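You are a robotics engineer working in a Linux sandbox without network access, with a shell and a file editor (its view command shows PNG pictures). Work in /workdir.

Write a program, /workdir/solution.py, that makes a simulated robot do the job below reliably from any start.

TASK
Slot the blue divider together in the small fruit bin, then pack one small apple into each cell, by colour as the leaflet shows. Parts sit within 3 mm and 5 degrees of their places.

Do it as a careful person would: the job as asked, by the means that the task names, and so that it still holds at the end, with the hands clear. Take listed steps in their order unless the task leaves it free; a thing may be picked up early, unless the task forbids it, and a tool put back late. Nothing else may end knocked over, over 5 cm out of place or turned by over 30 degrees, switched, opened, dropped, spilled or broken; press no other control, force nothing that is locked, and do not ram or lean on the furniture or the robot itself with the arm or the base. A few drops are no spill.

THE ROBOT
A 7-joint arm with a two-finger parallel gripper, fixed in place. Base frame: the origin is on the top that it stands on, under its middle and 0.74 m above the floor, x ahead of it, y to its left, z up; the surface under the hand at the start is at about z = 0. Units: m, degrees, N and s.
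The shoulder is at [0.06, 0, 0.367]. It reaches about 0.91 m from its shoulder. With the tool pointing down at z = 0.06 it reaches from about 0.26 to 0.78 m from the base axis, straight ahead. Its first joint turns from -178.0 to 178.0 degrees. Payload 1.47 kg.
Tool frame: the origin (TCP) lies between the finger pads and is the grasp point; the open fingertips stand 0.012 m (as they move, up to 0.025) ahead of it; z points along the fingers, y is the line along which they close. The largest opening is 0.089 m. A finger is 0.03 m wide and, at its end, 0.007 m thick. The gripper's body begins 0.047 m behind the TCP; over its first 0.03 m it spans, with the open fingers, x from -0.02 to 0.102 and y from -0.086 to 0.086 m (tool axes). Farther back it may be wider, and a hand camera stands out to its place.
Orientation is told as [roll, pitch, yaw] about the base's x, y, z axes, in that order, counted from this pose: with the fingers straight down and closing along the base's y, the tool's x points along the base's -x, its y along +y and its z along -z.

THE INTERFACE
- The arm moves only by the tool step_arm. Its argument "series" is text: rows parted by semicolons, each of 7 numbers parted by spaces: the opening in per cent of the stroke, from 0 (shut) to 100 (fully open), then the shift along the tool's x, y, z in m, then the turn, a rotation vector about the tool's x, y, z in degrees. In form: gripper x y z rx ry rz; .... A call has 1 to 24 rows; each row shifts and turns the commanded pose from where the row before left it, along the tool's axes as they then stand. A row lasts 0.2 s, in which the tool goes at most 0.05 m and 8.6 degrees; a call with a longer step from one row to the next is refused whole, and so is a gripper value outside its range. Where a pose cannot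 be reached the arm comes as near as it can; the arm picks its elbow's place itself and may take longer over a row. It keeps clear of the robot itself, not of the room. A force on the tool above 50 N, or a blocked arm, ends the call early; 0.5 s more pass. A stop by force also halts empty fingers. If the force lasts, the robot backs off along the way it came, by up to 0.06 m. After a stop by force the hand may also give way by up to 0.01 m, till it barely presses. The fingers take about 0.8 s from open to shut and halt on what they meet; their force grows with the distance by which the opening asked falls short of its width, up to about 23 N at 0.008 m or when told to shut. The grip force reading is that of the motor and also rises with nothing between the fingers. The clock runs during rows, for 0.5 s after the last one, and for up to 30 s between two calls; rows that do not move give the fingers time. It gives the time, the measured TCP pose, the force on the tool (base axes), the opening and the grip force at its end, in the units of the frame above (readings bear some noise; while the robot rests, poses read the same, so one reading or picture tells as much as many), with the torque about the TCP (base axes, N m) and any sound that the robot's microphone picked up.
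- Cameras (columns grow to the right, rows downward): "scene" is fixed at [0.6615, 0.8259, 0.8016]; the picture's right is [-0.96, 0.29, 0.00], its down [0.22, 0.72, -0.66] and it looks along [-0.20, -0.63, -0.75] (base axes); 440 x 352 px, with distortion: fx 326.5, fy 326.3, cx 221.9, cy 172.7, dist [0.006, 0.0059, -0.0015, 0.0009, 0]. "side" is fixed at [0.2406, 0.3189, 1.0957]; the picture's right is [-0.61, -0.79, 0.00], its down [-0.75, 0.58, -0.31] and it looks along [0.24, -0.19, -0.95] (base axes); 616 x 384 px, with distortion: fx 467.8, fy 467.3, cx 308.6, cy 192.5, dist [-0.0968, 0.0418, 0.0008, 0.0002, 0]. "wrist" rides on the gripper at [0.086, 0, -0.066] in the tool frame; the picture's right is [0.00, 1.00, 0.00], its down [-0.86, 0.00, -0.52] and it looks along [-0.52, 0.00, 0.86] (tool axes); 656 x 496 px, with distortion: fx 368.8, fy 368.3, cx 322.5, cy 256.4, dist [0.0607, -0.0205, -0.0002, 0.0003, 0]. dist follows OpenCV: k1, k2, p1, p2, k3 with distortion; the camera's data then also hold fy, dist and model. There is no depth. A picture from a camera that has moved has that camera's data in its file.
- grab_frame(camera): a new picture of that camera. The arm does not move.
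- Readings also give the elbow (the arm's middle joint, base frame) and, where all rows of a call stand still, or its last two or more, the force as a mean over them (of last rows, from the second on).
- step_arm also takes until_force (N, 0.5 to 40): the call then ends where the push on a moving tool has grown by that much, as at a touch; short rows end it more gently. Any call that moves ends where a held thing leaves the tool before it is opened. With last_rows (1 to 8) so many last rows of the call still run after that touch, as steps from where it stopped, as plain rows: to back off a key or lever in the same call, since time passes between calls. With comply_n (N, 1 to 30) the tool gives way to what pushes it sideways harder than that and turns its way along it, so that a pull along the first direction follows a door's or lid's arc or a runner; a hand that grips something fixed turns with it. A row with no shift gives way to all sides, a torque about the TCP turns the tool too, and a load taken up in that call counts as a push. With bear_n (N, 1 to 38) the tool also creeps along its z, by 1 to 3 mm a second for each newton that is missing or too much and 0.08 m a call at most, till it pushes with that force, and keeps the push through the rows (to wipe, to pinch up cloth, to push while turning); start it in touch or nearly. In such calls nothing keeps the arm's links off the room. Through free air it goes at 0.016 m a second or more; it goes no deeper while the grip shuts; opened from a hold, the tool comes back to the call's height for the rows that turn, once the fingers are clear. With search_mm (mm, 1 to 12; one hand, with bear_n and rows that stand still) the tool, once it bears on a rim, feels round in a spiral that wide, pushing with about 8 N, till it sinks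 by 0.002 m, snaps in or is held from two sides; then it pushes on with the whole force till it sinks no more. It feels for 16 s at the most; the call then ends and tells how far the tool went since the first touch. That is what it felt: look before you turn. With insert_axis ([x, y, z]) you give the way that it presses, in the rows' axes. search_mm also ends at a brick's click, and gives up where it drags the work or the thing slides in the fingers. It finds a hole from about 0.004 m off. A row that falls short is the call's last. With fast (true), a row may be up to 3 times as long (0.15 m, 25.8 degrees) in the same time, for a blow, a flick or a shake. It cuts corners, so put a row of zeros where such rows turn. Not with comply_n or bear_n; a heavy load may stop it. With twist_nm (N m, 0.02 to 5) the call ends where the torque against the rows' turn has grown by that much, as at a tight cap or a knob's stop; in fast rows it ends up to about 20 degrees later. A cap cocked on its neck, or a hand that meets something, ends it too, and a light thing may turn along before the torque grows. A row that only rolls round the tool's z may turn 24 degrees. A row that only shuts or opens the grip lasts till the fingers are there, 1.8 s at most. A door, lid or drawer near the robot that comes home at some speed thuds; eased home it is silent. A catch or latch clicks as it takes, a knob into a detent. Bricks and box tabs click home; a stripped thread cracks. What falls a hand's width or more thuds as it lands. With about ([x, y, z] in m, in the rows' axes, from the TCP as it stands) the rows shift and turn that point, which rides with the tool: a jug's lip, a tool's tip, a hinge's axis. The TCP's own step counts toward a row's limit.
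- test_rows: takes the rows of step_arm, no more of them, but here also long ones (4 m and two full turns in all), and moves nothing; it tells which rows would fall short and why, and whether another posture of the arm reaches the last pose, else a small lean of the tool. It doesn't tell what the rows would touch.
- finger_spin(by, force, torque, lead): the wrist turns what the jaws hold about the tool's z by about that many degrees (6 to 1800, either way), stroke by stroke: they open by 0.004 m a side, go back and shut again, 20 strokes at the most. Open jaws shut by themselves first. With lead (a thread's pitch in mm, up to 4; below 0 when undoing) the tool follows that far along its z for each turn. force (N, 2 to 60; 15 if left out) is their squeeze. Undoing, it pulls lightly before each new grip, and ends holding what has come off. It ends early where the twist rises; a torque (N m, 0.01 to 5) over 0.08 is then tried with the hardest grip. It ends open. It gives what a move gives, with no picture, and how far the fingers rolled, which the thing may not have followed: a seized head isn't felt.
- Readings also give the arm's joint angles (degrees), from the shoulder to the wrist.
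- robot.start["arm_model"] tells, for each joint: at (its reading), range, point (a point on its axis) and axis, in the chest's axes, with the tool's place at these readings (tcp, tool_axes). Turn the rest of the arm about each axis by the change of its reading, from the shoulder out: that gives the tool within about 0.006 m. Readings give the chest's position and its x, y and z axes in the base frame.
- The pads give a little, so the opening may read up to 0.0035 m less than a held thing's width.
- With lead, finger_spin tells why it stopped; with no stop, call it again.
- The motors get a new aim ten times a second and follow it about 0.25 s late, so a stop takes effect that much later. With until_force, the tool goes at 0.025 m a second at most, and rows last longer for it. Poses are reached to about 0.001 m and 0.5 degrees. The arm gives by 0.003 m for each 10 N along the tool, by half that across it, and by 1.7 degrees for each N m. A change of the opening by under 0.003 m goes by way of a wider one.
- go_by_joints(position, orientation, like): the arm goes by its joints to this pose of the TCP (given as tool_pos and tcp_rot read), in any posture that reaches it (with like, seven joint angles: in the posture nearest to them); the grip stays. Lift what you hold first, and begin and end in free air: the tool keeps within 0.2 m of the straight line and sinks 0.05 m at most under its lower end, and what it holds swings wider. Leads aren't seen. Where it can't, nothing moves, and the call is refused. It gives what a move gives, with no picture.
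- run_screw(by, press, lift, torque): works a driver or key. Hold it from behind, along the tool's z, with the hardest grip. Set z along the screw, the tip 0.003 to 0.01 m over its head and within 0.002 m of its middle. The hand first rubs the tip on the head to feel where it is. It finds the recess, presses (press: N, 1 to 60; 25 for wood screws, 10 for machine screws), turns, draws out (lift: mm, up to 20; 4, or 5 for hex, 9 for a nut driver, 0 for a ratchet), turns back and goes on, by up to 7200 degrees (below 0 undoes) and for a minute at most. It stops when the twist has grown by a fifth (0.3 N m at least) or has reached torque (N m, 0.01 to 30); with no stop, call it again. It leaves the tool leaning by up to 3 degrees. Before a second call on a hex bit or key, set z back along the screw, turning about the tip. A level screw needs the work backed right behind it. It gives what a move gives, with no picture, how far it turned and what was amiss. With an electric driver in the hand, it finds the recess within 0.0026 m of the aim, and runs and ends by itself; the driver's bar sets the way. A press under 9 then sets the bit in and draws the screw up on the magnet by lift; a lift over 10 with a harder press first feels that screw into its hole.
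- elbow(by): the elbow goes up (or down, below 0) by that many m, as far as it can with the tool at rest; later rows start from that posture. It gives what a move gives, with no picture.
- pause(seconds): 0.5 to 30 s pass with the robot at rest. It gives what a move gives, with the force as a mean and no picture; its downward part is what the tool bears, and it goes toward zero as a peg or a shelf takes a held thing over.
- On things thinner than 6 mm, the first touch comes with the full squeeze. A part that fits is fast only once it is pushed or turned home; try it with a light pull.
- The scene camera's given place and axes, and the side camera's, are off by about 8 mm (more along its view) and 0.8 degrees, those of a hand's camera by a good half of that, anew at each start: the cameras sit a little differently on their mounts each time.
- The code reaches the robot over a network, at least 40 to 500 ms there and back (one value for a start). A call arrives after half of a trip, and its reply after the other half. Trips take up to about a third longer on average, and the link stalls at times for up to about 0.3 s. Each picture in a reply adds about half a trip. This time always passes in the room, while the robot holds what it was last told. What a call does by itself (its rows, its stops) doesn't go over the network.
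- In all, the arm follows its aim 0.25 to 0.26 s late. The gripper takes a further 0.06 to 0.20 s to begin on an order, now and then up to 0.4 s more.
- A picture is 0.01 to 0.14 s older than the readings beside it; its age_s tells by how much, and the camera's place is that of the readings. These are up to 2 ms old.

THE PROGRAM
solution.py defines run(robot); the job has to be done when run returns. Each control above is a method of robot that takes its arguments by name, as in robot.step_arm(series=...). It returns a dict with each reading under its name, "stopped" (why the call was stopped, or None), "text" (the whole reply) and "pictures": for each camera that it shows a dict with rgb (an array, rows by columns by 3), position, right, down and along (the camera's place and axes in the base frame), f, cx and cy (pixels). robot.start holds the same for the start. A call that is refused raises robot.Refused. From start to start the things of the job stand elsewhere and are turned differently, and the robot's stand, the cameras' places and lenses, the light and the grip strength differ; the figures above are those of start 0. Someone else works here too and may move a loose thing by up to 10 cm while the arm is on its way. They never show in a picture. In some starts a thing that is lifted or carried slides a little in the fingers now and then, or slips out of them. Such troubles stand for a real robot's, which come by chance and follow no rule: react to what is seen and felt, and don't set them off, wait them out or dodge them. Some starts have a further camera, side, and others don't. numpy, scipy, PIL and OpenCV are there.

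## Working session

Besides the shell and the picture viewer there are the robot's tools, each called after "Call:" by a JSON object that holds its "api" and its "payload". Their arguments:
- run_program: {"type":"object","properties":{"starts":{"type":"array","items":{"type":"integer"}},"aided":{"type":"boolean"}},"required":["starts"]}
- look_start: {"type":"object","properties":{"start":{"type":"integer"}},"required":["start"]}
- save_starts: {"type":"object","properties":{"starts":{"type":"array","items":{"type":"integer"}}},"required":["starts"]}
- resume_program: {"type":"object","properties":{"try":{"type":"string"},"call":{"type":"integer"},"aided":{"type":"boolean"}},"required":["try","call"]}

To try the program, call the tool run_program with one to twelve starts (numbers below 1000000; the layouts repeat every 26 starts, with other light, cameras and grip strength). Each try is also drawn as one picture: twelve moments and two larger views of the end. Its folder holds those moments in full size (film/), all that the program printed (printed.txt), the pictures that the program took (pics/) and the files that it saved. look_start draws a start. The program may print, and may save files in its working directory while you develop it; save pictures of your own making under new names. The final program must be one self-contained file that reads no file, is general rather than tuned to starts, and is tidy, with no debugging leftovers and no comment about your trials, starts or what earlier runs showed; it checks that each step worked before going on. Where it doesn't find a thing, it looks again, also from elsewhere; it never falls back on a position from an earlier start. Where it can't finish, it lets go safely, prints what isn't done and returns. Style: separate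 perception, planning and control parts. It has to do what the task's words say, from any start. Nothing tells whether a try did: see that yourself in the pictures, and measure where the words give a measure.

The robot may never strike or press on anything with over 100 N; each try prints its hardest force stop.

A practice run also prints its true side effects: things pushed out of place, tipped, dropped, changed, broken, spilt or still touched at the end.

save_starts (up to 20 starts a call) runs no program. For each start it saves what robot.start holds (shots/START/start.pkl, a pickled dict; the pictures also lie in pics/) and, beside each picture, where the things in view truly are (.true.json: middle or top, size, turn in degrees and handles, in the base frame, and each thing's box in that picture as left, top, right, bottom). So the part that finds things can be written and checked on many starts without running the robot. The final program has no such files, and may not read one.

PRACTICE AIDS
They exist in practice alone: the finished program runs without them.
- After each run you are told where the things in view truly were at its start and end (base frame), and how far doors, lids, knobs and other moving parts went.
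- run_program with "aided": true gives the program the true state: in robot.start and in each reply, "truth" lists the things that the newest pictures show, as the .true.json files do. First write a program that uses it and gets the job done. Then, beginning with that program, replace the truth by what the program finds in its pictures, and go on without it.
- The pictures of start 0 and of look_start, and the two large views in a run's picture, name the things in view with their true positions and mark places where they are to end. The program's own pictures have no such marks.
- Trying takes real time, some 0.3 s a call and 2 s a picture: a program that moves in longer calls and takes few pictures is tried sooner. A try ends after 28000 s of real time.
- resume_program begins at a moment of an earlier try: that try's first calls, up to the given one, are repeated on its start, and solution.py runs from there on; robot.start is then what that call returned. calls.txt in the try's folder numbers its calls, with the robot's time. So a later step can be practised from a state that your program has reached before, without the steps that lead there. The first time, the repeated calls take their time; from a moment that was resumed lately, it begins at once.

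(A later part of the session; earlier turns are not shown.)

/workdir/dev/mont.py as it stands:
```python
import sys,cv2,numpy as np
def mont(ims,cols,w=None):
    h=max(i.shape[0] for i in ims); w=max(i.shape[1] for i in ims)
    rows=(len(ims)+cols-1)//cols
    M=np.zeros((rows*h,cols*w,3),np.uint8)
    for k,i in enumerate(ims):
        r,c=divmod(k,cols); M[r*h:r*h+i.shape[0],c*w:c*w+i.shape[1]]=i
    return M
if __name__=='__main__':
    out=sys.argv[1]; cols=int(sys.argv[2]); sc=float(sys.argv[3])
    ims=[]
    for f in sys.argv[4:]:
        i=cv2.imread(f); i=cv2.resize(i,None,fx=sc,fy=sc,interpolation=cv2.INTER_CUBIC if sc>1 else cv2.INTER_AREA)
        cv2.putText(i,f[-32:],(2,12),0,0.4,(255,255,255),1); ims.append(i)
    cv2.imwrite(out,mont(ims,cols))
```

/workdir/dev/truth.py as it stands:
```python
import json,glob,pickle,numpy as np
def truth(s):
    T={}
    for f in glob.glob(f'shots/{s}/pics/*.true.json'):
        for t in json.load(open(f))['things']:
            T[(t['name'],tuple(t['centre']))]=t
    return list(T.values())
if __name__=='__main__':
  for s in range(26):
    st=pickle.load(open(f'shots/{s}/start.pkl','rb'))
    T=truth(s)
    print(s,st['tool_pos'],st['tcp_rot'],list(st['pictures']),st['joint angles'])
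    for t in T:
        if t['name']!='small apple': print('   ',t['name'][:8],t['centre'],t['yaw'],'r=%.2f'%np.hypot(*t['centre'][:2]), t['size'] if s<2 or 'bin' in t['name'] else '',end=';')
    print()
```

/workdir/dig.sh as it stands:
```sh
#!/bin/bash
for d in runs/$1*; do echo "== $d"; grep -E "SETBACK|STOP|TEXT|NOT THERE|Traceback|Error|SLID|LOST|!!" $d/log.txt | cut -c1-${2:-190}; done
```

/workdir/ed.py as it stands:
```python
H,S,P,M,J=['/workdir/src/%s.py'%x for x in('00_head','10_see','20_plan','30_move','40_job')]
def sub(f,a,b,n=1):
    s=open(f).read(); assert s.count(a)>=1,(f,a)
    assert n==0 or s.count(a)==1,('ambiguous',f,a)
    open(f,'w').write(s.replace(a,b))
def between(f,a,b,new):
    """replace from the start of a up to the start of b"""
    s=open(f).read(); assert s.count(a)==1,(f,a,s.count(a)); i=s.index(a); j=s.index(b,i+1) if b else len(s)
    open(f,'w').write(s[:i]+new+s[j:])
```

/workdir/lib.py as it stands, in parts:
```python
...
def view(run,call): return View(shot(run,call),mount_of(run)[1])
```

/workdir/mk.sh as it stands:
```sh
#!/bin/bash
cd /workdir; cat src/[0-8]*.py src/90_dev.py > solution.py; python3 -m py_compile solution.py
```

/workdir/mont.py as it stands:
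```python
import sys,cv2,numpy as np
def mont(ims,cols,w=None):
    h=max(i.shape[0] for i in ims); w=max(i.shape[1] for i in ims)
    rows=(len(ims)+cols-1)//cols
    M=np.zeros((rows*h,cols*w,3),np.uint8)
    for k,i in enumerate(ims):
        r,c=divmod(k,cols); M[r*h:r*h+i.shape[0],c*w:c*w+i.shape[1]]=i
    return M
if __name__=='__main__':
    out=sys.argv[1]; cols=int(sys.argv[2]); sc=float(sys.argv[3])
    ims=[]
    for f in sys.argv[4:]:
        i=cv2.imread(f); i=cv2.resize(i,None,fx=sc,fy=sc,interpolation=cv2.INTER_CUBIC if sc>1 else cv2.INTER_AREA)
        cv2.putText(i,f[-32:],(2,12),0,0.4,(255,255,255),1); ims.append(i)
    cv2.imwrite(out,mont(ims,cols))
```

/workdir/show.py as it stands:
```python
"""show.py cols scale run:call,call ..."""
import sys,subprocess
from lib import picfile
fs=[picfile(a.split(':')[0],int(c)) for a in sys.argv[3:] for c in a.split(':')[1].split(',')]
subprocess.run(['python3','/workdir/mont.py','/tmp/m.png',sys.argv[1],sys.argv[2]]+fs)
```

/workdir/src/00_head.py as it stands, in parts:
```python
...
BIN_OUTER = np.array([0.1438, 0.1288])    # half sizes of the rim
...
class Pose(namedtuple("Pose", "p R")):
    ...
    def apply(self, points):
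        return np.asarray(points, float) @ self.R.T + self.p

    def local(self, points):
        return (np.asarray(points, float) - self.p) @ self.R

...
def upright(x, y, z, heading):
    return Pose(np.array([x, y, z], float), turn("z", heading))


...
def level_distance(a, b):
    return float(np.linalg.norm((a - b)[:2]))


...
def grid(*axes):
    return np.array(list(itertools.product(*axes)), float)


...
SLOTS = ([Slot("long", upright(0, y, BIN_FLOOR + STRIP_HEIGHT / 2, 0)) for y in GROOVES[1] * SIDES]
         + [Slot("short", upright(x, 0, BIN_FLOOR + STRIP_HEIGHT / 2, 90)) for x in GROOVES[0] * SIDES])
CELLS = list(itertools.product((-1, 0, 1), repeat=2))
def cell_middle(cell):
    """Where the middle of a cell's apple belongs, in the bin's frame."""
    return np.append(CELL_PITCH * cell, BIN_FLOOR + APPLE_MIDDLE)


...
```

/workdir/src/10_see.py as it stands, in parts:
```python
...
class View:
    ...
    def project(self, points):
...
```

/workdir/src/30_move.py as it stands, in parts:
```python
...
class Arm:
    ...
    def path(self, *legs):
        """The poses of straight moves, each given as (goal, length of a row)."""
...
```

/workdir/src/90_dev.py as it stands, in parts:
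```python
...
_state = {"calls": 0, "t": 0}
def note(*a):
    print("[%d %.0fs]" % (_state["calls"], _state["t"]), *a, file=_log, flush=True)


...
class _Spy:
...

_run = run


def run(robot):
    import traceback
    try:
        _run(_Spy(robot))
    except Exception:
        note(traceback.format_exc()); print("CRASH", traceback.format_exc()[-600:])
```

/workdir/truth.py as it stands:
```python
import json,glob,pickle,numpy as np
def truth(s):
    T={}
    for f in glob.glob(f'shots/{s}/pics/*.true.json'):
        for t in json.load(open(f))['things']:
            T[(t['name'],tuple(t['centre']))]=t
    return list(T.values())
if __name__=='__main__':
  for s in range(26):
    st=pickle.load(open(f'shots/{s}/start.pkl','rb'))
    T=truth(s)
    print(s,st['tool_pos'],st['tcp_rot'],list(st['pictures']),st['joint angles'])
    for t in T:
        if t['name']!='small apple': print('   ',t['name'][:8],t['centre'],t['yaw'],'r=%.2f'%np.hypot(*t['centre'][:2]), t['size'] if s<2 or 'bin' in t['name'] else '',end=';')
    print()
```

```bash
cd /workdir && python3 - <<'E'
from ed import *
D='/workdir/src/90_dev.py'
sub(D,'''        _run(_Spy(robot))
''','''        _run(_Spy(robot))
        _score()
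''')
sub(D,'''_run = run
''','''def _score():
    T = _state.get("truth", [])
    b = [t for t in T if t["name"] == "small fruit bin"]
    if not b: return
    B = upright(*b[0]["centre"][:2], 0, b[0]["yaw"])
    inb = lambda t: (np.abs(B.local(t["centre"])[:2]) < BIN_OUTER).all()
    st = [(round(1000 * min(np.linalg.norm(B.local(t["centre"]) - s.pose.p) for s in SLOTS), 1), t["tilt"]) for t in T if "divider" in t["name"] and inb(t)]
    ap = [(round(1000 * min(level_distance(B.local(t["centre"]), cell_middle(c)) for c in CELLS), 1), t["tilt"]) for t in T if t["name"] == "small apple" and inb(t)]
    note("!! SCORE strips", len(st), max([s[0] for s in st] or [0]), "tilt", max([s[1] for s in st] or [0]), "apples", len(ap), sorted(float(a[0]) for a in ap)[-3:], "tilts", sorted(a[1] for a in ap)[-2:])


_run = run
''')
E
./mk.sh; python3 -c "
for k in range(12): print(26*(3000+k*37)+k, end=', ')"
```

```text
78000, 78963, 79926, 80889, 81852, 82815, 83778, 84741, 85704, 86667, 87630, 88593, 
```

Call:
{"api": "run_program", "payload": {"starts": [78000,78963,79926,80889,81852,82815,83778,84741], "aided": true}}

```text
start 78000: the program ran to its end; ended at 746 s after 442 calls; force stops 0; side effects: none; picture: runs/035_start78000/film.png
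truly, at the start (base frame, m): small fruit bin middle [0.56, 0.144, 0.028], turned -45.0 degrees; long divider strip middle [0.739, 0.461, 0.03], turned -53.0 degrees; short divider strip middle [0.696, 0.428, 0.03], turned -53.0 degrees; long divider strip middle [0.653, 0.395, 0.03], turned -53.0 degrees; short divider strip middle [0.61, 0.363, 0.03], turned -53.0 degrees; small apple middle [0.25, -0.051, 0.03], turned 71.0 degrees; small apple middle [0.226, -0.128, 0.029], turned 138.0 degrees; small apple middle [0.201, -0.203, 0.029], turned -155.0 degrees; small apple middle [0.327, -0.076, 0.029], turned -88.0 degrees; small apple middle [0.301, -0.152, 0.03], turned -21.0 degrees; small apple middle [0.275, -0.229, 0.029], turned 46.0 degrees; small apple middle [0.402, -0.103, 0.03], turned 113.0 degrees; small apple middle [0.378, -0.179, 0.029], turned -180.0 degrees; small apple middle [0.352, -0.254, 0.03], turned -113.0 degrees; packing leaflet middle [0.696, -0.165, 0.133], turned -137.0 degrees; apple tray middle [0.301, -0.153, 0.007], turned -109.0 degrees
truly, at the end (base frame, m): small fruit bin middle [0.56, 0.143, 0.028], turned -45.0 degrees; long divider strip middle [0.532, 0.116, 0.025], turned -45.0 degrees; short divider strip middle [0.528, 0.174, 0.025], turned 45.0 degrees; long divider strip middle [0.587, 0.171, 0.025], turned -45.0 degrees; short divider strip middle [0.591, 0.113, 0.025], turned 45.0 degrees; small apple middle [0.615, 0.198, 0.031], turned 103.0 degrees; small apple middle [0.568, 0.024, 0.03], turned -161.0 degrees; small apple middle [0.443, 0.151, 0.03], turned -83.0 degrees; small apple middle [0.56, 0.143, 0.03], turned -68.0 degrees; small apple middle [0.504, 0.088, 0.031], turned -45.0 degrees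; small apple middle [0.554, 0.259, 0.03], turned 132.0 degrees; small apple middle [0.623, 0.081, 0.031], turned -147.0 degrees; small apple middle [0.679, 0.136, 0.03], turned -179.0 degrees; small apple middle [0.496, 0.206, 0.031], turned 7.0 degrees; packing leaflet middle [0.696, -0.165, 0.133], turned -137.0 degrees; strip rack middle [0.697, 0.428, 0.012], turned -143.0 degrees
The divider is in and the apples are packed.

start 78963: the program ran to its end; ended at 466 s after 264 calls; force stops 0; side effects: none; picture: runs/035_start78963/film.png
truly, at the start (base frame, m): small fruit bin middle [0.416, -0.265, 0.028], turned -22.0 degrees; long divider strip middle [0.821, -0.338, 0.03], turned -74.0 degrees; short divider strip middle [0.769, -0.353, 0.03], turned -74.0 degrees; long divider strip middle [0.717, -0.368, 0.03], turned -74.0 degrees; short divider strip middle [0.665, -0.383, 0.03], turned -74.0 degrees; small apple middle [0.117, -0.292, 0.03], turned 3.0 degrees; small apple middle [0.037, -0.298, 0.029], turned 70.0 degrees; small apple middle [-0.041, -0.303, 0.029], turned 137.0 degrees; small apple middle [0.123, -0.372, 0.029], turned -156.0 degrees; small apple middle [0.043, -0.376, 0.03], turned -89.0 degrees; small apple middle [-0.038, -0.381, 0.029], turned -22.0 degrees; small apple middle [0.127, -0.452, 0.03], turned 45.0 degrees; small apple middle [0.047, -0.458, 0.029], turned 112.0 degrees; small apple middle [-0.032, -0.462, 0.03], turned 179.0 degrees; strip rack middle [0.743, -0.36, 0.012], turned -164.0 degrees; packing leaflet middle [0.4, -0.609, 0.133], turned 180.0 degrees
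truly, at the end (base frame, m): small fruit bin middle [0.416, -0.265, 0.028], turned -22.0 degrees; long divider strip middle [0.789, -0.494, 0.015], turned -27.0 degrees; short divider strip middle [0.647, -0.455, 0.028], turned -16.0 degrees; long divider strip middle [0.43, -0.228, 0.025], turned -22.0 degrees; short divider strip middle [0.659, -0.531, 0.021], turned -5.0 degrees; small apple middle [0.117, -0.292, 0.03], turned 3.0 degrees; small apple middle [0.037, -0.298, 0.029], turned 70.0 degrees; small apple middle [-0.041, -0.303, 0.029], turned 137.0 degrees; small apple middle [0.123, -0.372, 0.029], turned -156.0 degrees; small apple middle [0.043, -0.376, 0.03], turned -89.0 degrees; small apple middle [-0.038, -0.381, 0.029], turned -22.0 degrees; small apple middle [0.127, -0.452, 0.03], turned 45.0 degrees; small apple middle [0.047, -0.458, 0.029], turned 112.0 degrees; small apple middle [-0.032, -0.462, 0.03], turned 179.0 degrees
Looking again, because the arm stopped: stopped in row 10: the held thing left the tool; the commanded pose is now the measured one.
Stopped, because a long strip was not found. Not done: the divider, packing the apples.

start 79926: the program ran to its end; ended at 825 s after 512 calls; force stops 0; side effects: none; picture: runs/035_start79926/film.png
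truly, at the start (base frame, m): small fruit bin middle [0.325, -0.169, 0.028], turned 95.0 degrees; long divider strip middle [0.312, 0.222, 0.03], turned 31.0 degrees; short divider strip middle [0.339, 0.175, 0.03], turned 31.0 degrees; long divider strip middle [0.367, 0.129, 0.03], turned 31.0 degrees; short divider strip middle [0.394, 0.082, 0.03], turned 31.0 degrees; small apple middle [0.223, -0.392, 0.03], turned 84.0 degrees; small apple middle [0.216, -0.472, 0.029], turned 151.0 degrees; small apple middle [0.208, -0.55, 0.029], turned -142.0 degrees; small apple middle [0.303, -0.399, 0.029], turned -75.0 degrees; small apple middle [0.295, -0.479, 0.03], turned -8.0 degrees; small apple middle [0.286, -0.559, 0.029], turned 59.0 degrees; small apple middle [0.529, -0.433, 0.026], turned -27.0 degrees; small apple middle [0.375, -0.488, 0.029], turned -167.0 degrees; small apple middle [0.366, -0.567, 0.03], turned -100.0 degrees; packing leaflet middle [0.61, -0.123, 0.133], turned -90.0 degrees; strip rack middle [0.353, 0.152, 0.012], turned -59.0 degrees
truly, at the end (base frame, m): small fruit bin middle [0.325, -0.169, 0.028], turned 95.0 degrees; long divider strip middle [0.364, -0.166, 0.025], turned -85.0 degrees; short divider strip middle [0.321, -0.126, 0.025], turned 5.0 degrees; long divider strip middle [0.286, -0.172, 0.025], turned -85.0 degrees; short divider strip middle [0.329, -0.213, 0.025], turned 5.0 degrees; small apple middle [0.318, -0.082, 0.031], turned -177.0 degrees; small apple middle [0.241, -0.088, 0.03], turned -169.0 degrees; small apple middle [0.412, -0.25, 0.03], turned -94.0 degrees; small apple middle [0.324, -0.169, 0.03], turned -119.0 degrees; small apple middle [0.247, -0.176, 0.031], turned 27.0 degrees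; small apple middle [0.254, -0.266, 0.03], turned 99.0 degrees; small apple middle [0.403, -0.162, 0.031], turned -21.0 degrees; small apple middle [0.396, -0.075, 0.03], turned -67.0 degrees; small apple middle [0.333, -0.257, 0.031], turned -76.0 degrees; apple tray middle [0.295, -0.479, 0.007], turned -96.0 degrees; packing leaflet middle [0.61, -0.123, 0.133], turned -90.0 degrees
The divider is in and the apples are packed.

start 80889: the program ran to its end; ended at 1264 s after 653 calls; force stops 0; side effects: none; picture: runs/035_start80889/film.png
truly, at the start (base frame, m): small fruit bin middle [0.383, -0.275, 0.028], turned 179.0 degrees; long divider strip middle [0.757, -0.124, 0.03], turned -68.0 degrees; short divider strip middle [0.707, -0.144, 0.03], turned -68.0 degrees; long divider strip middle [0.657, -0.164, 0.03], turned -68.0 degrees; short divider strip middle [0.607, -0.185, 0.03], turned -68.0 degrees; small apple middle [0.112, -0.209, 0.03], turned 6.0 degrees; small apple middle [0.032, -0.219, 0.029], turned 73.0 degrees; small apple middle [-0.047, -0.228, 0.029], turned 140.0 degrees; small apple middle [0.121, -0.288, 0.029], turned -153.0 degrees; small apple middle [0.042, -0.297, 0.03], turned -86.0 degrees; small apple middle [-0.039, -0.306, 0.029], turned -19.0 degrees; small apple middle [0.129, -0.368, 0.03], turned 48.0 degrees; small apple middle [0.05, -0.378, 0.029], turned 115.0 degrees; small apple middle [-0.029, -0.386, 0.03], turned -178.0 degrees; strip rack middle [0.682, -0.154, 0.012], turned -158.0 degrees; packing leaflet middle [0.331, -0.564, 0.133], turned -179.0 degrees
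truly, at the end (base frame, m): small fruit bin middle [0.383, -0.275, 0.028], turned 179.0 degrees; long divider strip middle [0.383, -0.314, 0.025], turned -1.0 degrees; short divider strip middle [0.339, -0.274, 0.025], turned -91.0 degrees; long divider strip middle [0.384, -0.236, 0.025], turned -1.0 degrees; short divider strip middle [0.427, -0.276, 0.025], turned -91.0 degrees; small apple middle [0.385, -0.197, 0.031], turned -134.0 degrees; small apple middle [0.471, -0.355, 0.03], turned 128.0 degrees; small apple middle [0.294, -0.352, 0.03], turned -68.0 degrees; small apple middle [0.383, -0.276, 0.03], turned -137.0 degrees; small apple middle [0.382, -0.353, 0.031], turned -76.0 degrees; small apple middle [0.295, -0.195, 0.03], turned 50.0 degrees; small apple middle [0.471, -0.276, 0.031], turned 78.0 degrees; small apple middle [0.474, -0.198, 0.03], turned -96.0 degrees; small apple middle [0.297, -0.274, 0.031], turned -119.0 degrees; packing leaflet middle [0.331, -0.564, 0.133], turned -179.0 degrees; apple tray middle [0.041, -0.297, 0.007], turned -174.0 degrees
The divider is in and the apples are packed.

start 81852: the program ran to its end; ended at 942 s after 497 calls; force stops 0; side effects: none; picture: runs/035_start81852/film.png
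truly, at the start (base frame, m): small fruit bin middle [0.392, 0.023, 0.028], turned 123.0 degrees; long divider strip middle [0.768, 0.261, 0.03], turned -58.0 degrees; short divider strip middle [0.722, 0.233, 0.03], turned -58.0 degrees; long divider strip middle [0.676, 0.204, 0.03], turned -58.0 degrees; short divider strip middle [0.63, 0.176, 0.03], turned -58.0 degrees; small apple middle [0.137, -0.133, 0.03], turned 67.0 degrees; small apple middle [0.106, -0.207, 0.029], turned 134.0 degrees; small apple middle [0.075, -0.28, 0.029], turned -159.0 degrees; small apple middle [0.211, -0.163, 0.029], turned -92.0 degrees; small apple middle [0.179, -0.237, 0.03], turned -25.0 degrees; small apple middle [0.147, -0.311, 0.029], turned 42.0 degrees; small apple middle [0.284, -0.196, 0.03], turned 109.0 degrees; small apple middle [0.254, -0.27, 0.029], turned 176.0 degrees; small apple middle [0.222, -0.342, 0.03], turned -117.0 degrees; strip rack middle [0.699, 0.218, 0.012], turned -148.0 degrees; packing leaflet middle [0.619, -0.215, 0.133], turned -132.0 degrees
truly, at the end (base frame, m): small fruit bin middle [0.393, 0.023, 0.028], turned 123.0 degrees; long divider strip middle [0.425, 0.045, 0.025], turned -57.0 degrees; short divider strip middle [0.417, -0.013, 0.025], turned 33.0 degrees; long divider strip middle [0.36, 0.002, 0.025], turned -57.0 degrees; short divider strip middle [0.369, 0.061, 0.025], turned 33.0 degrees; small apple middle [0.327, -0.019, 0.031], turned 179.0 degrees; small apple middle [0.375, -0.094, 0.03], turned -159.0 degrees; small apple middle [0.412, 0.141, 0.03], turned -82.0 degrees; small apple middle [0.392, 0.023, 0.03], turned -131.0 degrees; small apple middle [0.458, 0.065, 0.031], turned 23.0 degrees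; small apple middle [0.507, -0.01, 0.03], turned 120.0 degrees; small apple middle [0.345, 0.097, 0.031], turned 140.0 degrees; small apple middle [0.279, 0.054, 0.03], turned 159.0 degrees; small apple middle [0.442, -0.049, 0.031], turned -60.0 degrees; packing leaflet middle [0.619, -0.215, 0.133], turned -132.0 degrees; apple tray middle [0.18, -0.237, 0.007], turned -113.0 degrees
Looking again, because no way to take the apple was found.
Looking again, because no way to take the apple was found.
The divider is in and the apples are packed.

start 82815: the program ran to its end; ended at 711 s after 461 calls; force stops 0; side effects: none; picture: runs/035_start82815/film.png
truly, at the start (base frame, m): small fruit bin middle [0.444, -0.044, 0.028], turned -60.0 degrees; long divider strip middle [0.235, 0.299, 0.03], turned 44.0 degrees; short divider strip middle [0.273, 0.26, 0.03], turned 44.0 degrees; long divider strip middle [0.31, 0.221, 0.03], turned 44.0 degrees; short divider strip middle [0.348, 0.182, 0.03], turned 44.0 degrees; small apple middle [0.592, -0.244, 0.03], turned 118.0 degrees; small apple middle [0.63, -0.315, 0.029], turned -175.0 degrees; small apple middle [0.668, -0.384, 0.029], turned -108.0 degrees; small apple middle [0.662, -0.206, 0.029], turned -41.0 degrees; small apple middle [0.7, -0.277, 0.03], turned 26.0 degrees; small apple middle [0.737, -0.348, 0.029], turned 93.0 degrees; small apple middle [0.734, -0.169, 0.03], turned 160.0 degrees; small apple middle [0.772, -0.239, 0.029], turned -133.0 degrees; small apple middle [0.808, -0.31, 0.03], turned -66.0 degrees; packing leaflet middle [0.694, 0.145, 0.133], turned -44.0 degrees
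truly, at the end (base frame, m): small fruit bin middle [0.445, -0.043, 0.028], turned -60.0 degrees; long divider strip middle [0.478, -0.023, 0.025], turned -60.0 degrees; short divider strip middle [0.422, -0.005, 0.025], turned 30.0 degrees; long divider strip middle [0.411, -0.062, 0.025], turned -60.0 degrees; short divider strip middle [0.467, -0.082, 0.025], turned 30.0 degrees; small apple middle [0.4, 0.033, 0.031], turned 132.0 degrees; small apple middle [0.334, -0.006, 0.03], turned -150.0 degrees; small apple middle [0.421, -0.158, 0.03], turned -83.0 degrees; small apple middle [0.445, -0.042, 0.03], turned -95.0 degrees; small apple middle [0.512, -0.004, 0.031], turned 56.0 degrees; small apple middle [0.557, -0.081, 0.03], turned 128.0 degrees; small apple middle [0.377, -0.082, 0.031], turned 159.0 degrees; small apple middle [0.47, 0.075, 0.03], turned -118.0 degrees; small apple middle [0.488, -0.12, 0.031], turned 59.0 degrees; strip rack middle [0.292, 0.24, 0.012], turned -46.0 degrees; packing leaflet middle [0.694, 0.145, 0.133], turned -44.0 degrees
The divider is in and the apples are packed.

start 83778: the program ran to its end; ended at 990 s after 522 calls; force stops 0; side effects: none; picture: runs/035_start83778/film.png
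truly, at the start (base frame, m): small fruit bin middle [0.304, -0.15, 0.028], turned -95.0 degrees; long divider strip middle [0.303, 0.253, 0.03], turned -17.0 degrees; short divider strip middle [0.287, 0.202, 0.03], turned -17.0 degrees; long divider strip middle [0.271, 0.15, 0.03], turned -17.0 degrees; short divider strip middle [0.256, 0.098, 0.03], turned -17.0 degrees; small apple middle [0.235, -0.385, 0.03], turned 90.0 degrees; small apple middle [0.236, -0.466, 0.029], turned 157.0 degrees; small apple middle [0.236, -0.545, 0.029], turned -136.0 degrees; small apple middle [0.315, -0.384, 0.029], turned -69.0 degrees; small apple middle [0.315, -0.465, 0.03], turned -2.0 degrees; small apple middle [0.18, -0.643, 0.025], turned -119.0 degrees; small apple middle [0.395, -0.385, 0.03], turned 132.0 degrees; small apple middle [0.396, -0.465, 0.029], turned -161.0 degrees; small apple middle [0.396, -0.544, 0.03], turned -94.0 degrees; apple tray middle [0.315, -0.465, 0.007], turned -90.0 degrees
truly, at the end (base frame, m): small fruit bin middle [0.304, -0.15, 0.028], turned -95.0 degrees; long divider strip middle [0.342, -0.153, 0.025], turned -95.0 degrees; short divider strip middle [0.299, -0.193, 0.025], turned -5.0 degrees; long divider strip middle [0.265, -0.146, 0.025], turned -95.0 degrees; short divider strip middle [0.307, -0.105, 0.025], turned -5.0 degrees; small apple middle [0.311, -0.062, 0.031], turned 110.0 degrees; small apple middle [0.234, -0.055, 0.03], turned 146.0 degrees; small apple middle [0.218, -0.229, 0.03], turned -101.0 degrees; small apple middle [0.304, -0.149, 0.03], turned -49.0 degrees; small apple middle [0.382, -0.157, 0.031], turned -133.0 degrees; small apple middle [0.373, -0.244, 0.03], turned -5.0 degrees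; small apple middle [0.226, -0.143, 0.031], turned 131.0 degrees; small apple middle [0.392, -0.069, 0.03], turned -146.0 degrees; small apple middle [0.296, -0.237, 0.031], turned -75.0 degrees; packing leaflet middle [0.572, -0.103, 0.133], turned -89.0 degrees; strip rack middle [0.279, 0.176, 0.012], turned -107.0 degrees
The divider is in and the apples are packed.

start 84741: the program ran to its end; ended at 852 s after 465 calls; force stops 0; side effects: none; picture: runs/035_start84741/film.png
truly, at the start (base frame, m): small fruit bin middle [0.362, 0.278, 0.028], turned -178.0 degrees; long divider strip middle [-0.027, 0.355, 0.03], turned 63.0 degrees; short divider strip middle [0.021, 0.33, 0.03], turned 63.0 degrees; long divider strip middle [0.069, 0.306, 0.03], turned 63.0 degrees; short divider strip middle [0.117, 0.281, 0.03], turned 63.0 degrees; small apple middle [0.581, 0.186, 0.03], turned -179.0 degrees; small apple middle [0.661, 0.188, 0.029], turned -112.0 degrees; small apple middle [0.74, 0.19, 0.029], turned -45.0 degrees; small apple middle [0.579, 0.267, 0.029], turned 22.0 degrees; small apple middle [0.659, 0.267, 0.03], turned 89.0 degrees; small apple middle [0.74, 0.268, 0.029], turned 156.0 degrees; small apple middle [0.579, 0.347, 0.03], turned -137.0 degrees; small apple middle [0.659, 0.349, 0.029], turned -70.0 degrees; small apple middle [0.738, 0.349, 0.03], turned -3.0 degrees
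truly, at the end (base frame, m): small fruit bin middle [0.362, 0.278, 0.028], turned -178.0 degrees; long divider strip middle [0.361, 0.317, 0.025], turned 2.0 degrees; short divider strip middle [0.407, 0.279, 0.025], turned 92.0 degrees; long divider strip middle [0.364, 0.239, 0.025], turned 2.0 degrees; short divider strip middle [0.318, 0.276, 0.025], turned 92.0 degrees; small apple middle [0.365, 0.2, 0.031], turned -158.0 degrees; small apple middle [0.273, 0.354, 0.03], turned -171.0 degrees; small apple middle [0.449, 0.36, 0.03], turned 17.0 degrees; small apple middle [0.362, 0.278, 0.03], turned 78.0 degrees; small apple middle [0.361, 0.356, 0.031], turned 149.0 degrees; small apple middle [0.454, 0.201, 0.03], turned -178.0 degrees; small apple middle [0.275, 0.276, 0.031], turned -136.0 degrees; small apple middle [0.276, 0.198, 0.03], turned -43.0 degrees; small apple middle [0.451, 0.281, 0.031], turned 23.0 degrees; apple tray middle [0.66, 0.268, 0.007], turned 1.0 degrees; strip rack middle [0.046, 0.318, 0.012], turned -27.0 degrees
The divider is in and the apples are packed.
```

```bash
cd /workdir && ./dig.sh 035 150
```

```text
== runs/035_start78000
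[442 746s] !! SCORE strips 4 1.1 tilt 0 apples 9 [1.4, 1.6, 2.2] tilts [0, 0]
== runs/035_start78963
[75 144s]   STOP stopped in row 10: the held thing left the tool; the commanded pose is now the measured one
[75 144s] SETBACK the arm stopped: stopped in row 10: the held thing left the tool; the commanded pose is now the measured one
[262 464s] Traceback (most recent call last):
[263 466s] !! SCORE strips 1 1.0 tilt 0 apples 0 [] tilts []
== runs/035_start79926
[512 825s] !! SCORE strips 4 0.8 tilt 0 apples 9 [1.3, 1.8, 2.2] tilts [0, 0]
== runs/035_start80889
[653 1264s] !! SCORE strips 4 0.7 tilt 0 apples 9 [1.0, 1.3, 2.4] tilts [0, 0]
== runs/035_start81852
[310 592s] !! POSTURE
[361 687s] SETBACK no way to take the apple was found
[367 699s] SETBACK no way to take the apple was found
[497 941s] !! SCORE strips 4 1.1 tilt 0 apples 9 [1.6, 1.8, 2.3] tilts [0, 0]
== runs/035_start82815
[461 711s] !! SCORE strips 4 1.0 tilt 0 apples 9 [1.2, 1.3, 2.6] tilts [0, 0]
== runs/035_start83778
[522 989s] !! SCORE strips 4 1.4 tilt 0 apples 9 [1.7, 2.2, 2.2] tilts [0, 0]
== runs/035_start84741
[465 852s] !! SCORE strips 4 1.2 tilt 0 apples 9 [1.8, 2.0, 2.2] tilts [0, 0]
```

```bash
cd /workdir && grep -v -E "joints|bin moved|  thread|truth in hand" runs/035_start78963/log.txt | sed -n 1,32p | cut -c1-250; sed -n 66,80p runs/035_start78963/calls.txt | tr '\n' ';'; python3 show.py 4 0.5 035_start78963:66,70,74,79,81,83,85,87
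```

```text
[24 43s] bin [ 0.415  -0.2643 -0.0001] 158.19959022175016 [-0.0025  0.0025 -0.0101  0.0695 -0.0427  0.1484] leaflet [ 0.3995 -0.608   0.    ] ryrygyryr ['red', 'yellow', 'green']
[28 51s] strips [('long', array([ 0.8205, -0.3372,  0.0299]), 106.1, 0), ('short', array([ 0.6646, -0.3826,  0.0299]), 106.2, 0), ('short', array([ 0.7693, -0.3522,  0.0299]), 106.1, -1), ('long', array([ 0.7164, -0.3671,  0.0299]), 106.2, -1)]
[33 61s] gripped strip 0.0029 [-0.3521  0.     20.8628] polar [-29.0897   0.7501   0.0503  44.7326  -8.4456  -8.5248]
[53 100s] inserted [-0.2052 -0.0106 -0.1429 -0.0427  0.1     0.2001]
[62 118s] pressed 0.0 -0.6
[65 122s] strips [('short', array([ 0.6646, -0.3828,  0.0299]), 106.2, 0), ('long', array([ 0.8207, -0.3374,  0.0299]), 106.2, 0), ('short', array([ 0.7691, -0.3525,  0.0299]), 106.2, 0)]
[71 136s] gripped strip 0.0207 [51.6148  0.     44.9069] polar [-20.4485   0.7891   0.0493  55.0903 -14.836  -20.3986]
[75 144s]   STOP stopped in row 10: the held thing left the tool; the commanded pose is now the measured one
[75 144s] SETBACK the arm stopped: stopped in row 10: the held thing left the tool; the commanded pose is now the measured one
[81 152s] strips []
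[87 160s] strips []
[87 160s] strips []
[87 160s] strips []
[87 160s] strips []
[87 160s]   known [np.float64(0.54), np.float64(0.53), np.float64(0.54)]
[87 160s]   stray fit long [ 0.6547 -0.4711  0.0839] -22.3 pitch -14.6 roll 99.7 [ 0.1475 19.9157 78.7425]
[89 163s] strips []
[95 172s] strips []
[95 172s] strips []
[95 172s] strips []
[95 172s] strips []
[95 172s]   known [np.float64(0.58), np.float64(0.68), np.float64(0.56)]
[95 172s]   stray fit long [ 0.7034 -0.5108  0.3989] -172.7 pitch 52.7 roll -72.0 [0.4718 1.0119 1.8104]
[97 176s] strips []
[103 185s] strips []
[103 185s] strips []
[103 185s] strips []
[103 185s] strips []
[103 185s]   known [np.float64(0.58), np.float64(0.6), np.float64(0.57)]
[103 185s]   stray fit long [ 0.6789 -0.445   0.3934] -3.2 pitch 56.9 roll -85.3 [0.5474 1.2252 1.7563]
[105 190s] strips []
[111 198s] strips []
66 126.8 s step_arm;67 128.4 s step_arm;68 129.7 s step_arm;69 130.2 s grab_frame;70 133.2 s step_arm;71 135.6 s step_arm;72 136.0 s grab_frame;73 140.6 s step_arm;74 140.9 s grab_frame;75 143.9 s step_arm;76 145.0 s step_arm;77 147.9 s step_arm;78 149.5 s go_by_joints;79 149.8 s grab_frame;80 151.8 s step_arm;
```

View /tmp/m.png

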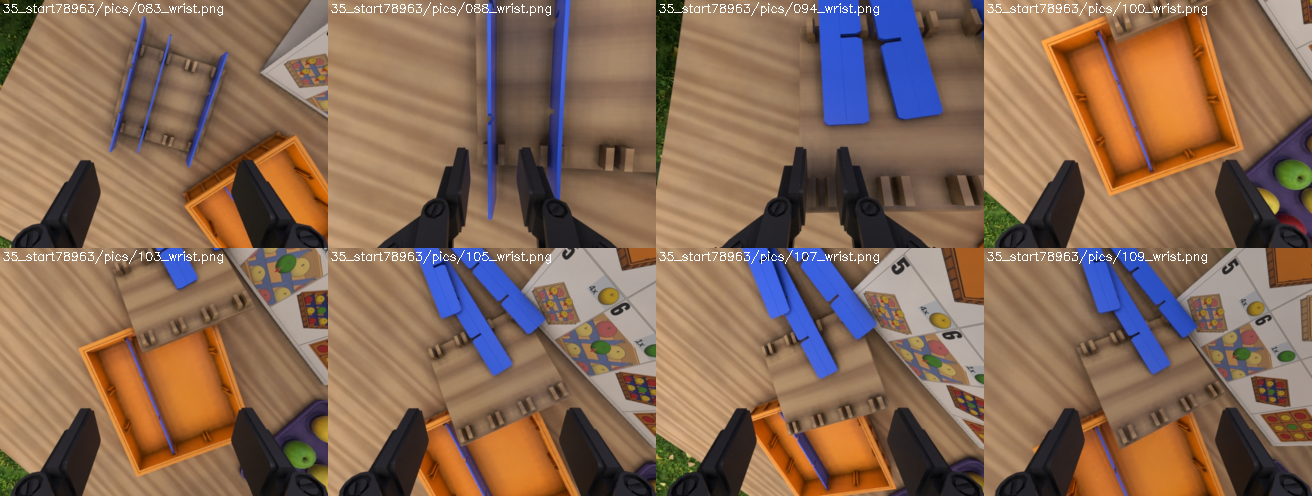

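```bash
cd /workdir && cat /tmp/p1.py; python3 /tmp/p1.py "[0,1,4,14,15,16,19,20,24]"; grep -h "gripped strip" runs/0[23]*/log.txt | awk '{print $5}' | sort | uniq -c; grep -h "gripped apple" runs/0[23]*/log.txt | awk '{printf "%.3f\n", $5}' | sort | uniq -c
```

```text
import sys; sys.path.insert(0,'/workdir')
from lib import *
from truth import truth
import time
def setup(s):
    st=start(s); T=truth(s); v=View(st['pictures']['scene'])
    b=[t for t in T if 'bin' in t['name']][0]; bp=upright(*b['centre'][:2],0,b['yaw'])
    v.set_mount(align_on_bin(v,bp)); P=Planner(st)
    l=[t for t in T if 'leaf' in t['name']]
    P.leaflet=upright(*l[0]['centre'][:2],0,l[0]['yaw'])@upright(0,-0.1025,0,0) if l else spot_leaflet(v,bp.p,0.45)
    P.leaflet_margin=0.002
    return P,bp,T
def tr(f,*a):
    try: return f(*a)
    except OutOfReach as e: return None
if __name__=='__main__':
  for s in (eval(sys.argv[1]) if sys.argv[1:] else range(26)):
    P,bp,T=setup(s); out='%2d'%s; t0=time.time()
    S=sorted([t for t in T if 'divider' in t['name']],key=lambda t:(t['name'][0],np.hypot(t['centre'][0]-.06,t['centre'][1])))
    for t,slot in zip(S,SLOTS):
        sp=upright(*t['centre'],t['yaw']); g=tr(P.strip_grasp,Strip(slot.kind,sp),bp@slot.pose)
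        if g is None: out+=' NONE'; continue
        z=sp.R.T@g[0].R[:,2]; out+=' (%3.0f,%3.0f,%2.0f)'%(np.degrees(np.arcsin(z[0])),np.degrees(np.arctan2(z[1],-z[2])),100*abs(sp.local(g[0].apply([0,0,.0127]))[0]))
        for al in (0,-.085,.085):
            p=tr(P.pressing,bp@slot.pose@upright(al,0,.02,0)); l='X' if p is None else '%.0f'%np.degrees(np.arccos(-p.R[2,2].clip(-1,1)))
            if l!='0': out+='p'+l
    t1=time.time(); out+=' |'
    A=[Apple('red',np.array(t['centre']),0.027*np.column_stack([np.cos(np.arange(72)*np.pi/36),np.sin(np.arange(72)*np.pi/36)])) for t in T if t['name']=='small apple']
    for a,cell in zip(A,CELLS):
        g=tr(P.apple_grasp,a,[o for o in A if o is not a],bp.apply(bin_surface()),bp,cell)
        out+=' NONE' if g is None else ' %2.0f'%np.degrees(np.arccos(-g[0].R[2,2].clip(-1,1)))
    print(out,'%.1f %.1f s'%(t1-t0,time.time()-t1),flush=True)
 0 (  0,  0, 0) (  0, 26, 0) (  0,  0, 0) (  0, 12, 0) | 10  5  0  0  0  0  0  0  0 3.8 5.9 s
 1 ( 12, -0, 0) ( 30,  6, 6) (  0,  0, 0) ( 36, -0, 0) |  0  0  0  0  0  0  0  0  0 3.4 6.1 s
 4 (  0,  0, 0) (  6,  8, 0) (  0,  0, 0) (  0,  0, 0) | 15  5  0  5  0  0  0  0  5 2.5 5.8 s
14 (  0,  0, 0) (  0, 18, 0) (  0,  0, 0) (  0,  4, 0) | 10 10  5  0  0  0  0  0  0 3.1 5.9 s
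15 ( 18, -0, 0) ( 18, 22, 6) (  0,  0, 0) ( 24, 12, 0) |  0 10 15  0  0  0  0  0  0 4.6 6.1 s
16 (  6, -0, 0) ( 24,  8, 6) (  0,  0, 0) ( 30, -0, 0) |  5  5  0  0  0  0  0  0  0 3.2 6.1 s
19 (  0,  0, 0) (  0, 22, 0) (  0,  0, 0) (  0,  8, 0) |  0  0  0  0  0  0  0  0  0 3.1 5.7 s
20 (  0,  0, 0) (  6, 16, 0) (  0,  0, 0) (  6,  2, 0) |  0  5 10  0  0  0  0  0  0 3.0 6.7 s
24 (  0,  0, 0) (  0, 18, 0) (  0,  0, 0) (  0,  4, 0) |  0  0  0  0  0  0  0  0  0 3.1 6.0 s
      1 0.0024
      7 0.0025
     16 0.0026
     19 0.0027
     53 0.0028
     28 0.0029
     21 0.003
      8 0.0031
      4 0.0033
      2 0.0034
      3 0.0035
      1 0.0036
      1 0.0041
      1 0.0044
      1 0.0048
      1 0.0051
      2 0.006
      1 0.0061
      1 0.0086
      1 0.0207
      1 0.0396
      1 0.0397
      1 0.0399
      1 0.0401
      1 0.049
     29 0.050
     41 0.051
    155 0.052
    126 0.053
     68 0.054
     22 0.055
```

```bash
cd /workdir && grep -H "gripped strip" runs/0[23]*/log.txt | awk '$5>0.004 || $0 ~ /\[ *-?[3-6][0-9]\.[0-9]* +-?0\./' | cut -c6-170; cat > /tmp/o1.py <<'E'
import sys; sys.path.insert(0,'/workdir')
from lib import *
v=view('032_start52081',150); im=cv2.resize(v.rgb[...,::-1].astype(np.uint8),None,fx=2,fy=2,interpolation=cv2.INTER_CUBIC)
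for c in ([0.657,-0.164,0.03],[0.607,-0.185,0.03]):
    s=upright(*c,-68)
    for z,col in ((0.010,(0,255,0)),(0.026,(0,0,255))):
        for p in v.project(s.apply(grid([-0.09,-0.07,0.07,0.09],[-0.01,0.01],[z-0.03]))): cv2.circle(im,tuple((p*2+.5).astype(int).tolist()),3,col,-1)
cv2.imwrite('/tmp/m.png',im[:,:1000])
E
python3 /tmp/o1.py
```

```text
020_start52001/log.txt:[67 111s] gripped strip 0.0026 [50.6417  0.     43.9174] polar [-20.5093   0.7909   0.0493  55.1601 -14.8608 -20.3805]
020_start52001/log.txt:[101 172s] gripped strip 0.0027 [-0.7869  0.     20.6753] polar [-32.2605   0.7173   0.0506  41.9832   0.       0.    ]
020_start52002/log.txt:[82 147s] gripped strip 0.003 [ 0.2206  0.     21.1066] polar [41.3608  0.3356  0.0504 10.7141  0.      0.    ]
020_start52002/log.txt:[115 212s] gripped strip 0.0026 [ 1.6733  0.     20.8083] polar [32.0143  0.3306  0.0505  1.4018  0.      0.    ]
020_start52005/log.txt:[33 52s] gripped strip 0.0026 [ 0.1311  0.     20.4673] polar [41.3698  0.3332  0.0506 -2.6557  0.      0.    ]
020_start52005/log.txt:[75 125s] gripped strip 0.0028 [-0.1136  0.     20.9278] polar [59.5093  0.3456  0.0506 15.3686  0.      0.    ]
020_start52005/log.txt:[88 146s] gripped strip 0.0029 [ 0.2377  0.     21.1595] polar [59.6529  0.3452  0.0506 15.8286  0.      0.    ]
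020_start52005/log.txt:[122 206s] gripped strip 0.0028 [-0.1516  0.     19.9826] polar [50.6068  0.3349  0.0506  6.5688  0.      0.    ]
020_start52005/log.txt:[155 265s] gripped strip 0.0028 [ 0.7337  0.     21.0337] polar [ 32.2528   0.34     0.0505 -11.7939   0.       0.    ]
020_start52015/log.txt:[69 115s] gripped strip 0.0086 [54.8702  0.     40.9623] polar [ 32.7668   0.8096   0.0482  71.6979  -9.2115 -26.5888]
020_start52016/log.txt:[71 121s] gripped strip 0.003 [47.675   0.     49.2874] polar [-17.3893   0.7792   0.0487  63.8262 -24.0505 -18.8207]
020_start52023/log.txt:[33 53s] gripped strip 0.0029 [ 0.0353  0.     19.245 ] polar [61.0546  0.3883  0.0495 49.6352  0.      0.    ]
020_start52023/log.txt:[83 137s] gripped strip 0.0028 [ 1.1452  0.     20.7352] polar [69.4955  0.475   0.0495 58.1428  0.      0.    ]
020_start52023/log.txt:[104 167s] gripped strip 0.0028 [-0.5468  0.     20.5989] polar [69.599   0.4752  0.0495 58.3139  0.      0.    ]
020_start52023/log.txt:[140 233s] gripped strip 0.0028 [ 1.4129  0.     20.7276] polar [55.3362  0.3485  0.0497 43.8735  0.      0.    ]
020_start52023/log.txt:[176 300s] gripped strip 0.0028 [ 0.2218  0.     19.7583] polar [65.8491  0.4309  0.0496 54.3473  0.      0.    ]
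021_start52026/log.txt:[34 59s] gripped strip 0.0027 [ 0.176   0.     20.3942] polar [33.7025  0.7122  0.051  86.423   0.      0.    ]
021_start52026/log.txt:[71 128s] gripped strip 0.0061 [-0.2488  0.     22.8667] polar [ 34.1338   0.8089   0.0485  86.7559   1.4713 -25.9583]
021_start52026/log.txt:[106 195s] gripped strip 0.0028 [ 0.4932  0.     20.2868] polar [33.5057  0.6739  0.0503 86.1087  0.      0.    ]
021_start52026/log.txt:[139 258s] gripped strip 0.0033 [ 0.2114  0.     20.7366] polar [ 33.9908   0.7815   0.0492  86.7329   1.0258 -17.9707]
021_start52035/log.txt:[33 57s] gripped strip 0.0029 [-0.6914  0.     20.5603] polar [41.3203  0.2841  0.0509 -1.8453  0.      0.    ]
021_start52035/log.txt:[167 276s] gripped strip 0.0028 [ 0.709  0.    20.896] polar [62.1186  0.3021  0.0514 19.0795  0.      0.    ]
021_start52035/log.txt:[207 347s] gripped strip 0.0028 [-0.9842  0.     20.9999] polar [51.8772  0.2873  0.0514  8.8297  0.      0.    ]
021_start52035/log.txt:[241 407s] gripped strip 0.0028 [-0.7068  0.     21.9128] polar [ 30.3367   0.2909   0.0513 -12.7152   0.       0.    ]
021_start52041/log.txt:[69 129s] gripped strip 0.0033 [53.4902  0.     42.7913] polar [ 32.8138   0.8094   0.0483  71.9323  -9.3202 -26.5509]
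021_start52045/log.txt:[68 138s] gripped strip 0.0044 [-0.3794  0.     21.6166] polar [-17.7723   0.7947   0.0493  88.1722   0.7017 -21.9888]
022_start52054/log.txt:[75 150s] gripped strip 0.0027 [-0.411   0.     19.9642] polar [41.2175  0.3356  0.0507 10.4763  0.      0.    ]
022_start52054/log.txt:[114 233s] gripped strip 0.0031 [ 1.2277  0.     20.4663] polar [31.9153  0.3301  0.0507  1.1605  0.      0.    ]
022_start52057/log.txt:[34 58s] gripped strip 0.0029 [-0.6277  0.     20.3294] polar [41.3611  0.3342  0.0508 -2.6351  0.      0.    ]
024_start52055/log.txt:[228 388s] gripped strip 0.0397 [-112.2771   -0.       22.1652] polar [-28.98     0.6364   0.0214  38.5251   7.87    -6.17  ]
024_start52055/log.txt:[256 434s] gripped strip 0.0034 [-1.5003  0.     20.5973] polar [-40.5239   0.5291   0.0814 -85.1025  -4.6689 -55.3675]
025_start52054/log.txt:[208 410s] gripped strip 0.0399 [ 0.2942  0.     21.6164] polar [ -9.0368   0.3433   0.0713 -43.4971   6.6791   0.2105]
025_start52054/log.txt:[238 468s] gripped strip 0.0048 [-0.138  0.    21.553] polar [-13.3296   0.3369   0.0841  26.7269  44.3715 -22.2551]
026_start52059/log.txt:[207 382s] gripped strip 0.003 [-0.7071  0.     -0.4495] polar [ 39.6765   0.4349   0.0451 -51.6842  -0.0467   0.0369]
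026_start52059/log.txt:[236 430s] gripped strip 0.003 [-0.2296  0.     18.4684] polar [42.5505  0.2889  0.097  85.7575  0.0111  0.246 ]
027_start52057/log.txt:[34 58s] gripped strip 0.0026 [ 0.0612  0.     20.7997] polar [41.3533  0.3344  0.0507 -2.6308  0.      0.    ]
027_start52057/log.txt:[70 128s] gripped strip 0.0028 [ 0.5141  0.     20.9893] polar [59.4364  0.3457  0.0507 15.4814  0.      0.    ]
027_start52057/log.txt:[108 197s] gripped strip 0.0027 [ 1.285   0.     20.4896] polar [50.5315  0.3354  0.0507  6.6281  0.      0.    ]
027_start52057/log.txt:[144 265s] gripped strip 0.0026 [-0.1684  0.     21.1186] polar [ 32.2769   0.3408   0.0507 -11.7229   0.       0.    ]
027_start52061/log.txt:[34 56s] gripped strip 0.0028 [ 0.6306  0.     21.1315] polar [41.2848  0.2832  0.0507 -1.8881  0.      0.    ]
027_start52061/log.txt:[73 126s] gripped strip 0.0028 [ 1.1177  0.     19.9053] polar [62.5351  0.2997  0.0507 19.3871  0.      0.    ]
027_start52061/log.txt:[112 198s] gripped strip 0.0028 [-0.1896  0.     21.7055] polar [52.3877  0.2868  0.0507  9.187   0.      0.    ]
027_start52061/log.txt:[148 264s] gripped strip 0.0028 [-0.7162  0.     21.2281] polar [ 32.0708   0.2884   0.0504 -11.0506   0.       0.    ]
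027_start52067/log.txt:[56 81s] gripped strip 0.0051 [-0.5007  0.     22.4383] polar [ 14.7021   0.573    0.0647 -22.6624  49.6044   4.6245]
027_start52067/log.txt:[108 167s] gripped strip 0.006 [25.9752  0.     31.2237] polar [ 30.8585   0.8208   0.0476  70.5799  -6.9991 -30.4683]
027_start52074/log.txt:[63 107s] gripped strip 0.0026 [ 0.087   0.     21.4396] polar [ 62.3627   0.4163   0.0736 -17.6027   3.7468 -12.3825]
027_start52077/log.txt:[136 220s] gripped strip 0.0401 [-64.2438   0.      22.6084] polar [ 76.9207   0.4454   0.0172 -26.7542  -0.1021   0.2025]
027_start52077/log.txt:[166 263s] gripped strip 0.0041 [ 1.0378  0.     21.4438] polar [59.4822  0.4124  0.0864  6.9503 43.5831 -5.347 ]
029_start52063/log.txt:[93 171s] gripped strip 0.0396 [-0.7283 -0.     23.2689] polar [35.4173  0.3733  0.0234 28.3431 -0.0454 -0.0841]
029_start52063/log.txt:[122 222s] gripped strip 0.0035 [ 0.2843  0.     21.2203] polar [43.1644  0.3052  0.0813 82.2061 -7.4074 55.2696]
032_start52080/log.txt:[132 222s] gripped strip 0.0025 [-0.1266  0.     21.6405] polar [33.1793  0.3142  0.0523  2.7648 -5.0067  0.5702]
032_start52080/log.txt:[628 1053s] gripped strip 0.0029 [-31.265    0.      19.5392] polar [24.0319  0.3557  0.0506 -6.1685  0.      0.    ]
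032_start52086/log.txt:[130 247s] gripped strip 0.0029 [ 1.4163  0.     20.9369] polar [ -30.2067    0.6423    0.0507 -138.033     0.        0.    ]
032_start52090/log.txt:[83 151s] gripped strip 0.0027 [ 0.935   0.     20.7351] polar [30.6513  0.3434  0.0505 38.0756  0.      0.    ]
035_start78000/log.txt:[40 55s] gripped strip 0.0028 [-0.3561  0.     20.6902] polar [33.7123  0.7121  0.0509 86.4351  0.      0.    ]
035_start78000/log.txt:[75 121s] gripped strip 0.006 [-0.7153  0.     22.058 ] polar [ 34.126    0.8094   0.0484  86.8058   1.4487 -25.9596]
035_start78000/log.txt:[113 189s] gripped strip 0.0028 [ 0.1815  0.     20.4091] polar [33.5072  0.6748  0.0508 86.0698  0.      0.    ]
035_start78000/log.txt:[149 255s] gripped strip 0.0031 [-1.2587  0.     21.7712] polar [ 33.9521   0.7815   0.049   87.0677   0.9208 -17.9764]
035_start78963/log.txt:[71 136s] gripped strip 0.0207 [51.6148  0.     44.9069] polar [-20.4485   0.7891   0.0493  55.0903 -14.836  -20.3986]
035_start79926/log.txt:[70 116s] gripped strip 0.0028 [ 0.1771  0.     19.973 ] polar [41.09    0.3356  0.0507 10.5206  0.      0.    ]
035_start79926/log.txt:[108 182s] gripped strip 0.0028 [ 0.3612  0.     21.4727] polar [31.8215  0.3297  0.0507  1.1865  0.      0.    ]
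035_start82815/log.txt:[33 48s] gripped strip 0.0028 [-0.8017  0.     20.7582] polar [41.3656  0.3347  0.0507 -2.5696  0.      0.    ]
035_start82815/log.txt:[69 109s] gripped strip 0.0029 [ 0.0683  0.     20.8564] polar [59.5544  0.3464  0.0507 15.6189  0.      0.    ]
035_start82815/log.txt:[104 168s] gripped strip 0.0029 [ 0.1729  0.     20.3562] polar [50.6557  0.3366  0.0507  6.6805  0.      0.    ]
035_start82815/log.txt:[141 228s] gripped strip 0.0028 [ 1.0346  0.     20.3693] polar [ 32.2394   0.342    0.0507 -11.7627   0.       0.    ]
035_start83778/log.txt:[38 67s] gripped strip 0.0028 [ 1.1595  0.     22.4373] polar [35.4556  0.2595  0.0509 52.2917  0.      0.    ]
035_start83778/log.txt:[77 149s] gripped strip 0.0027 [-0.0703  0.     19.5429] polar [46.3313  0.3524  0.0509 63.2908  0.      0.    ]
035_start83778/log.txt:[155 303s] gripped strip 0.0029 [-0.2274  0.     19.4841] polar [41.6678  0.3043  0.0509 58.5975  0.      0.    ]
```

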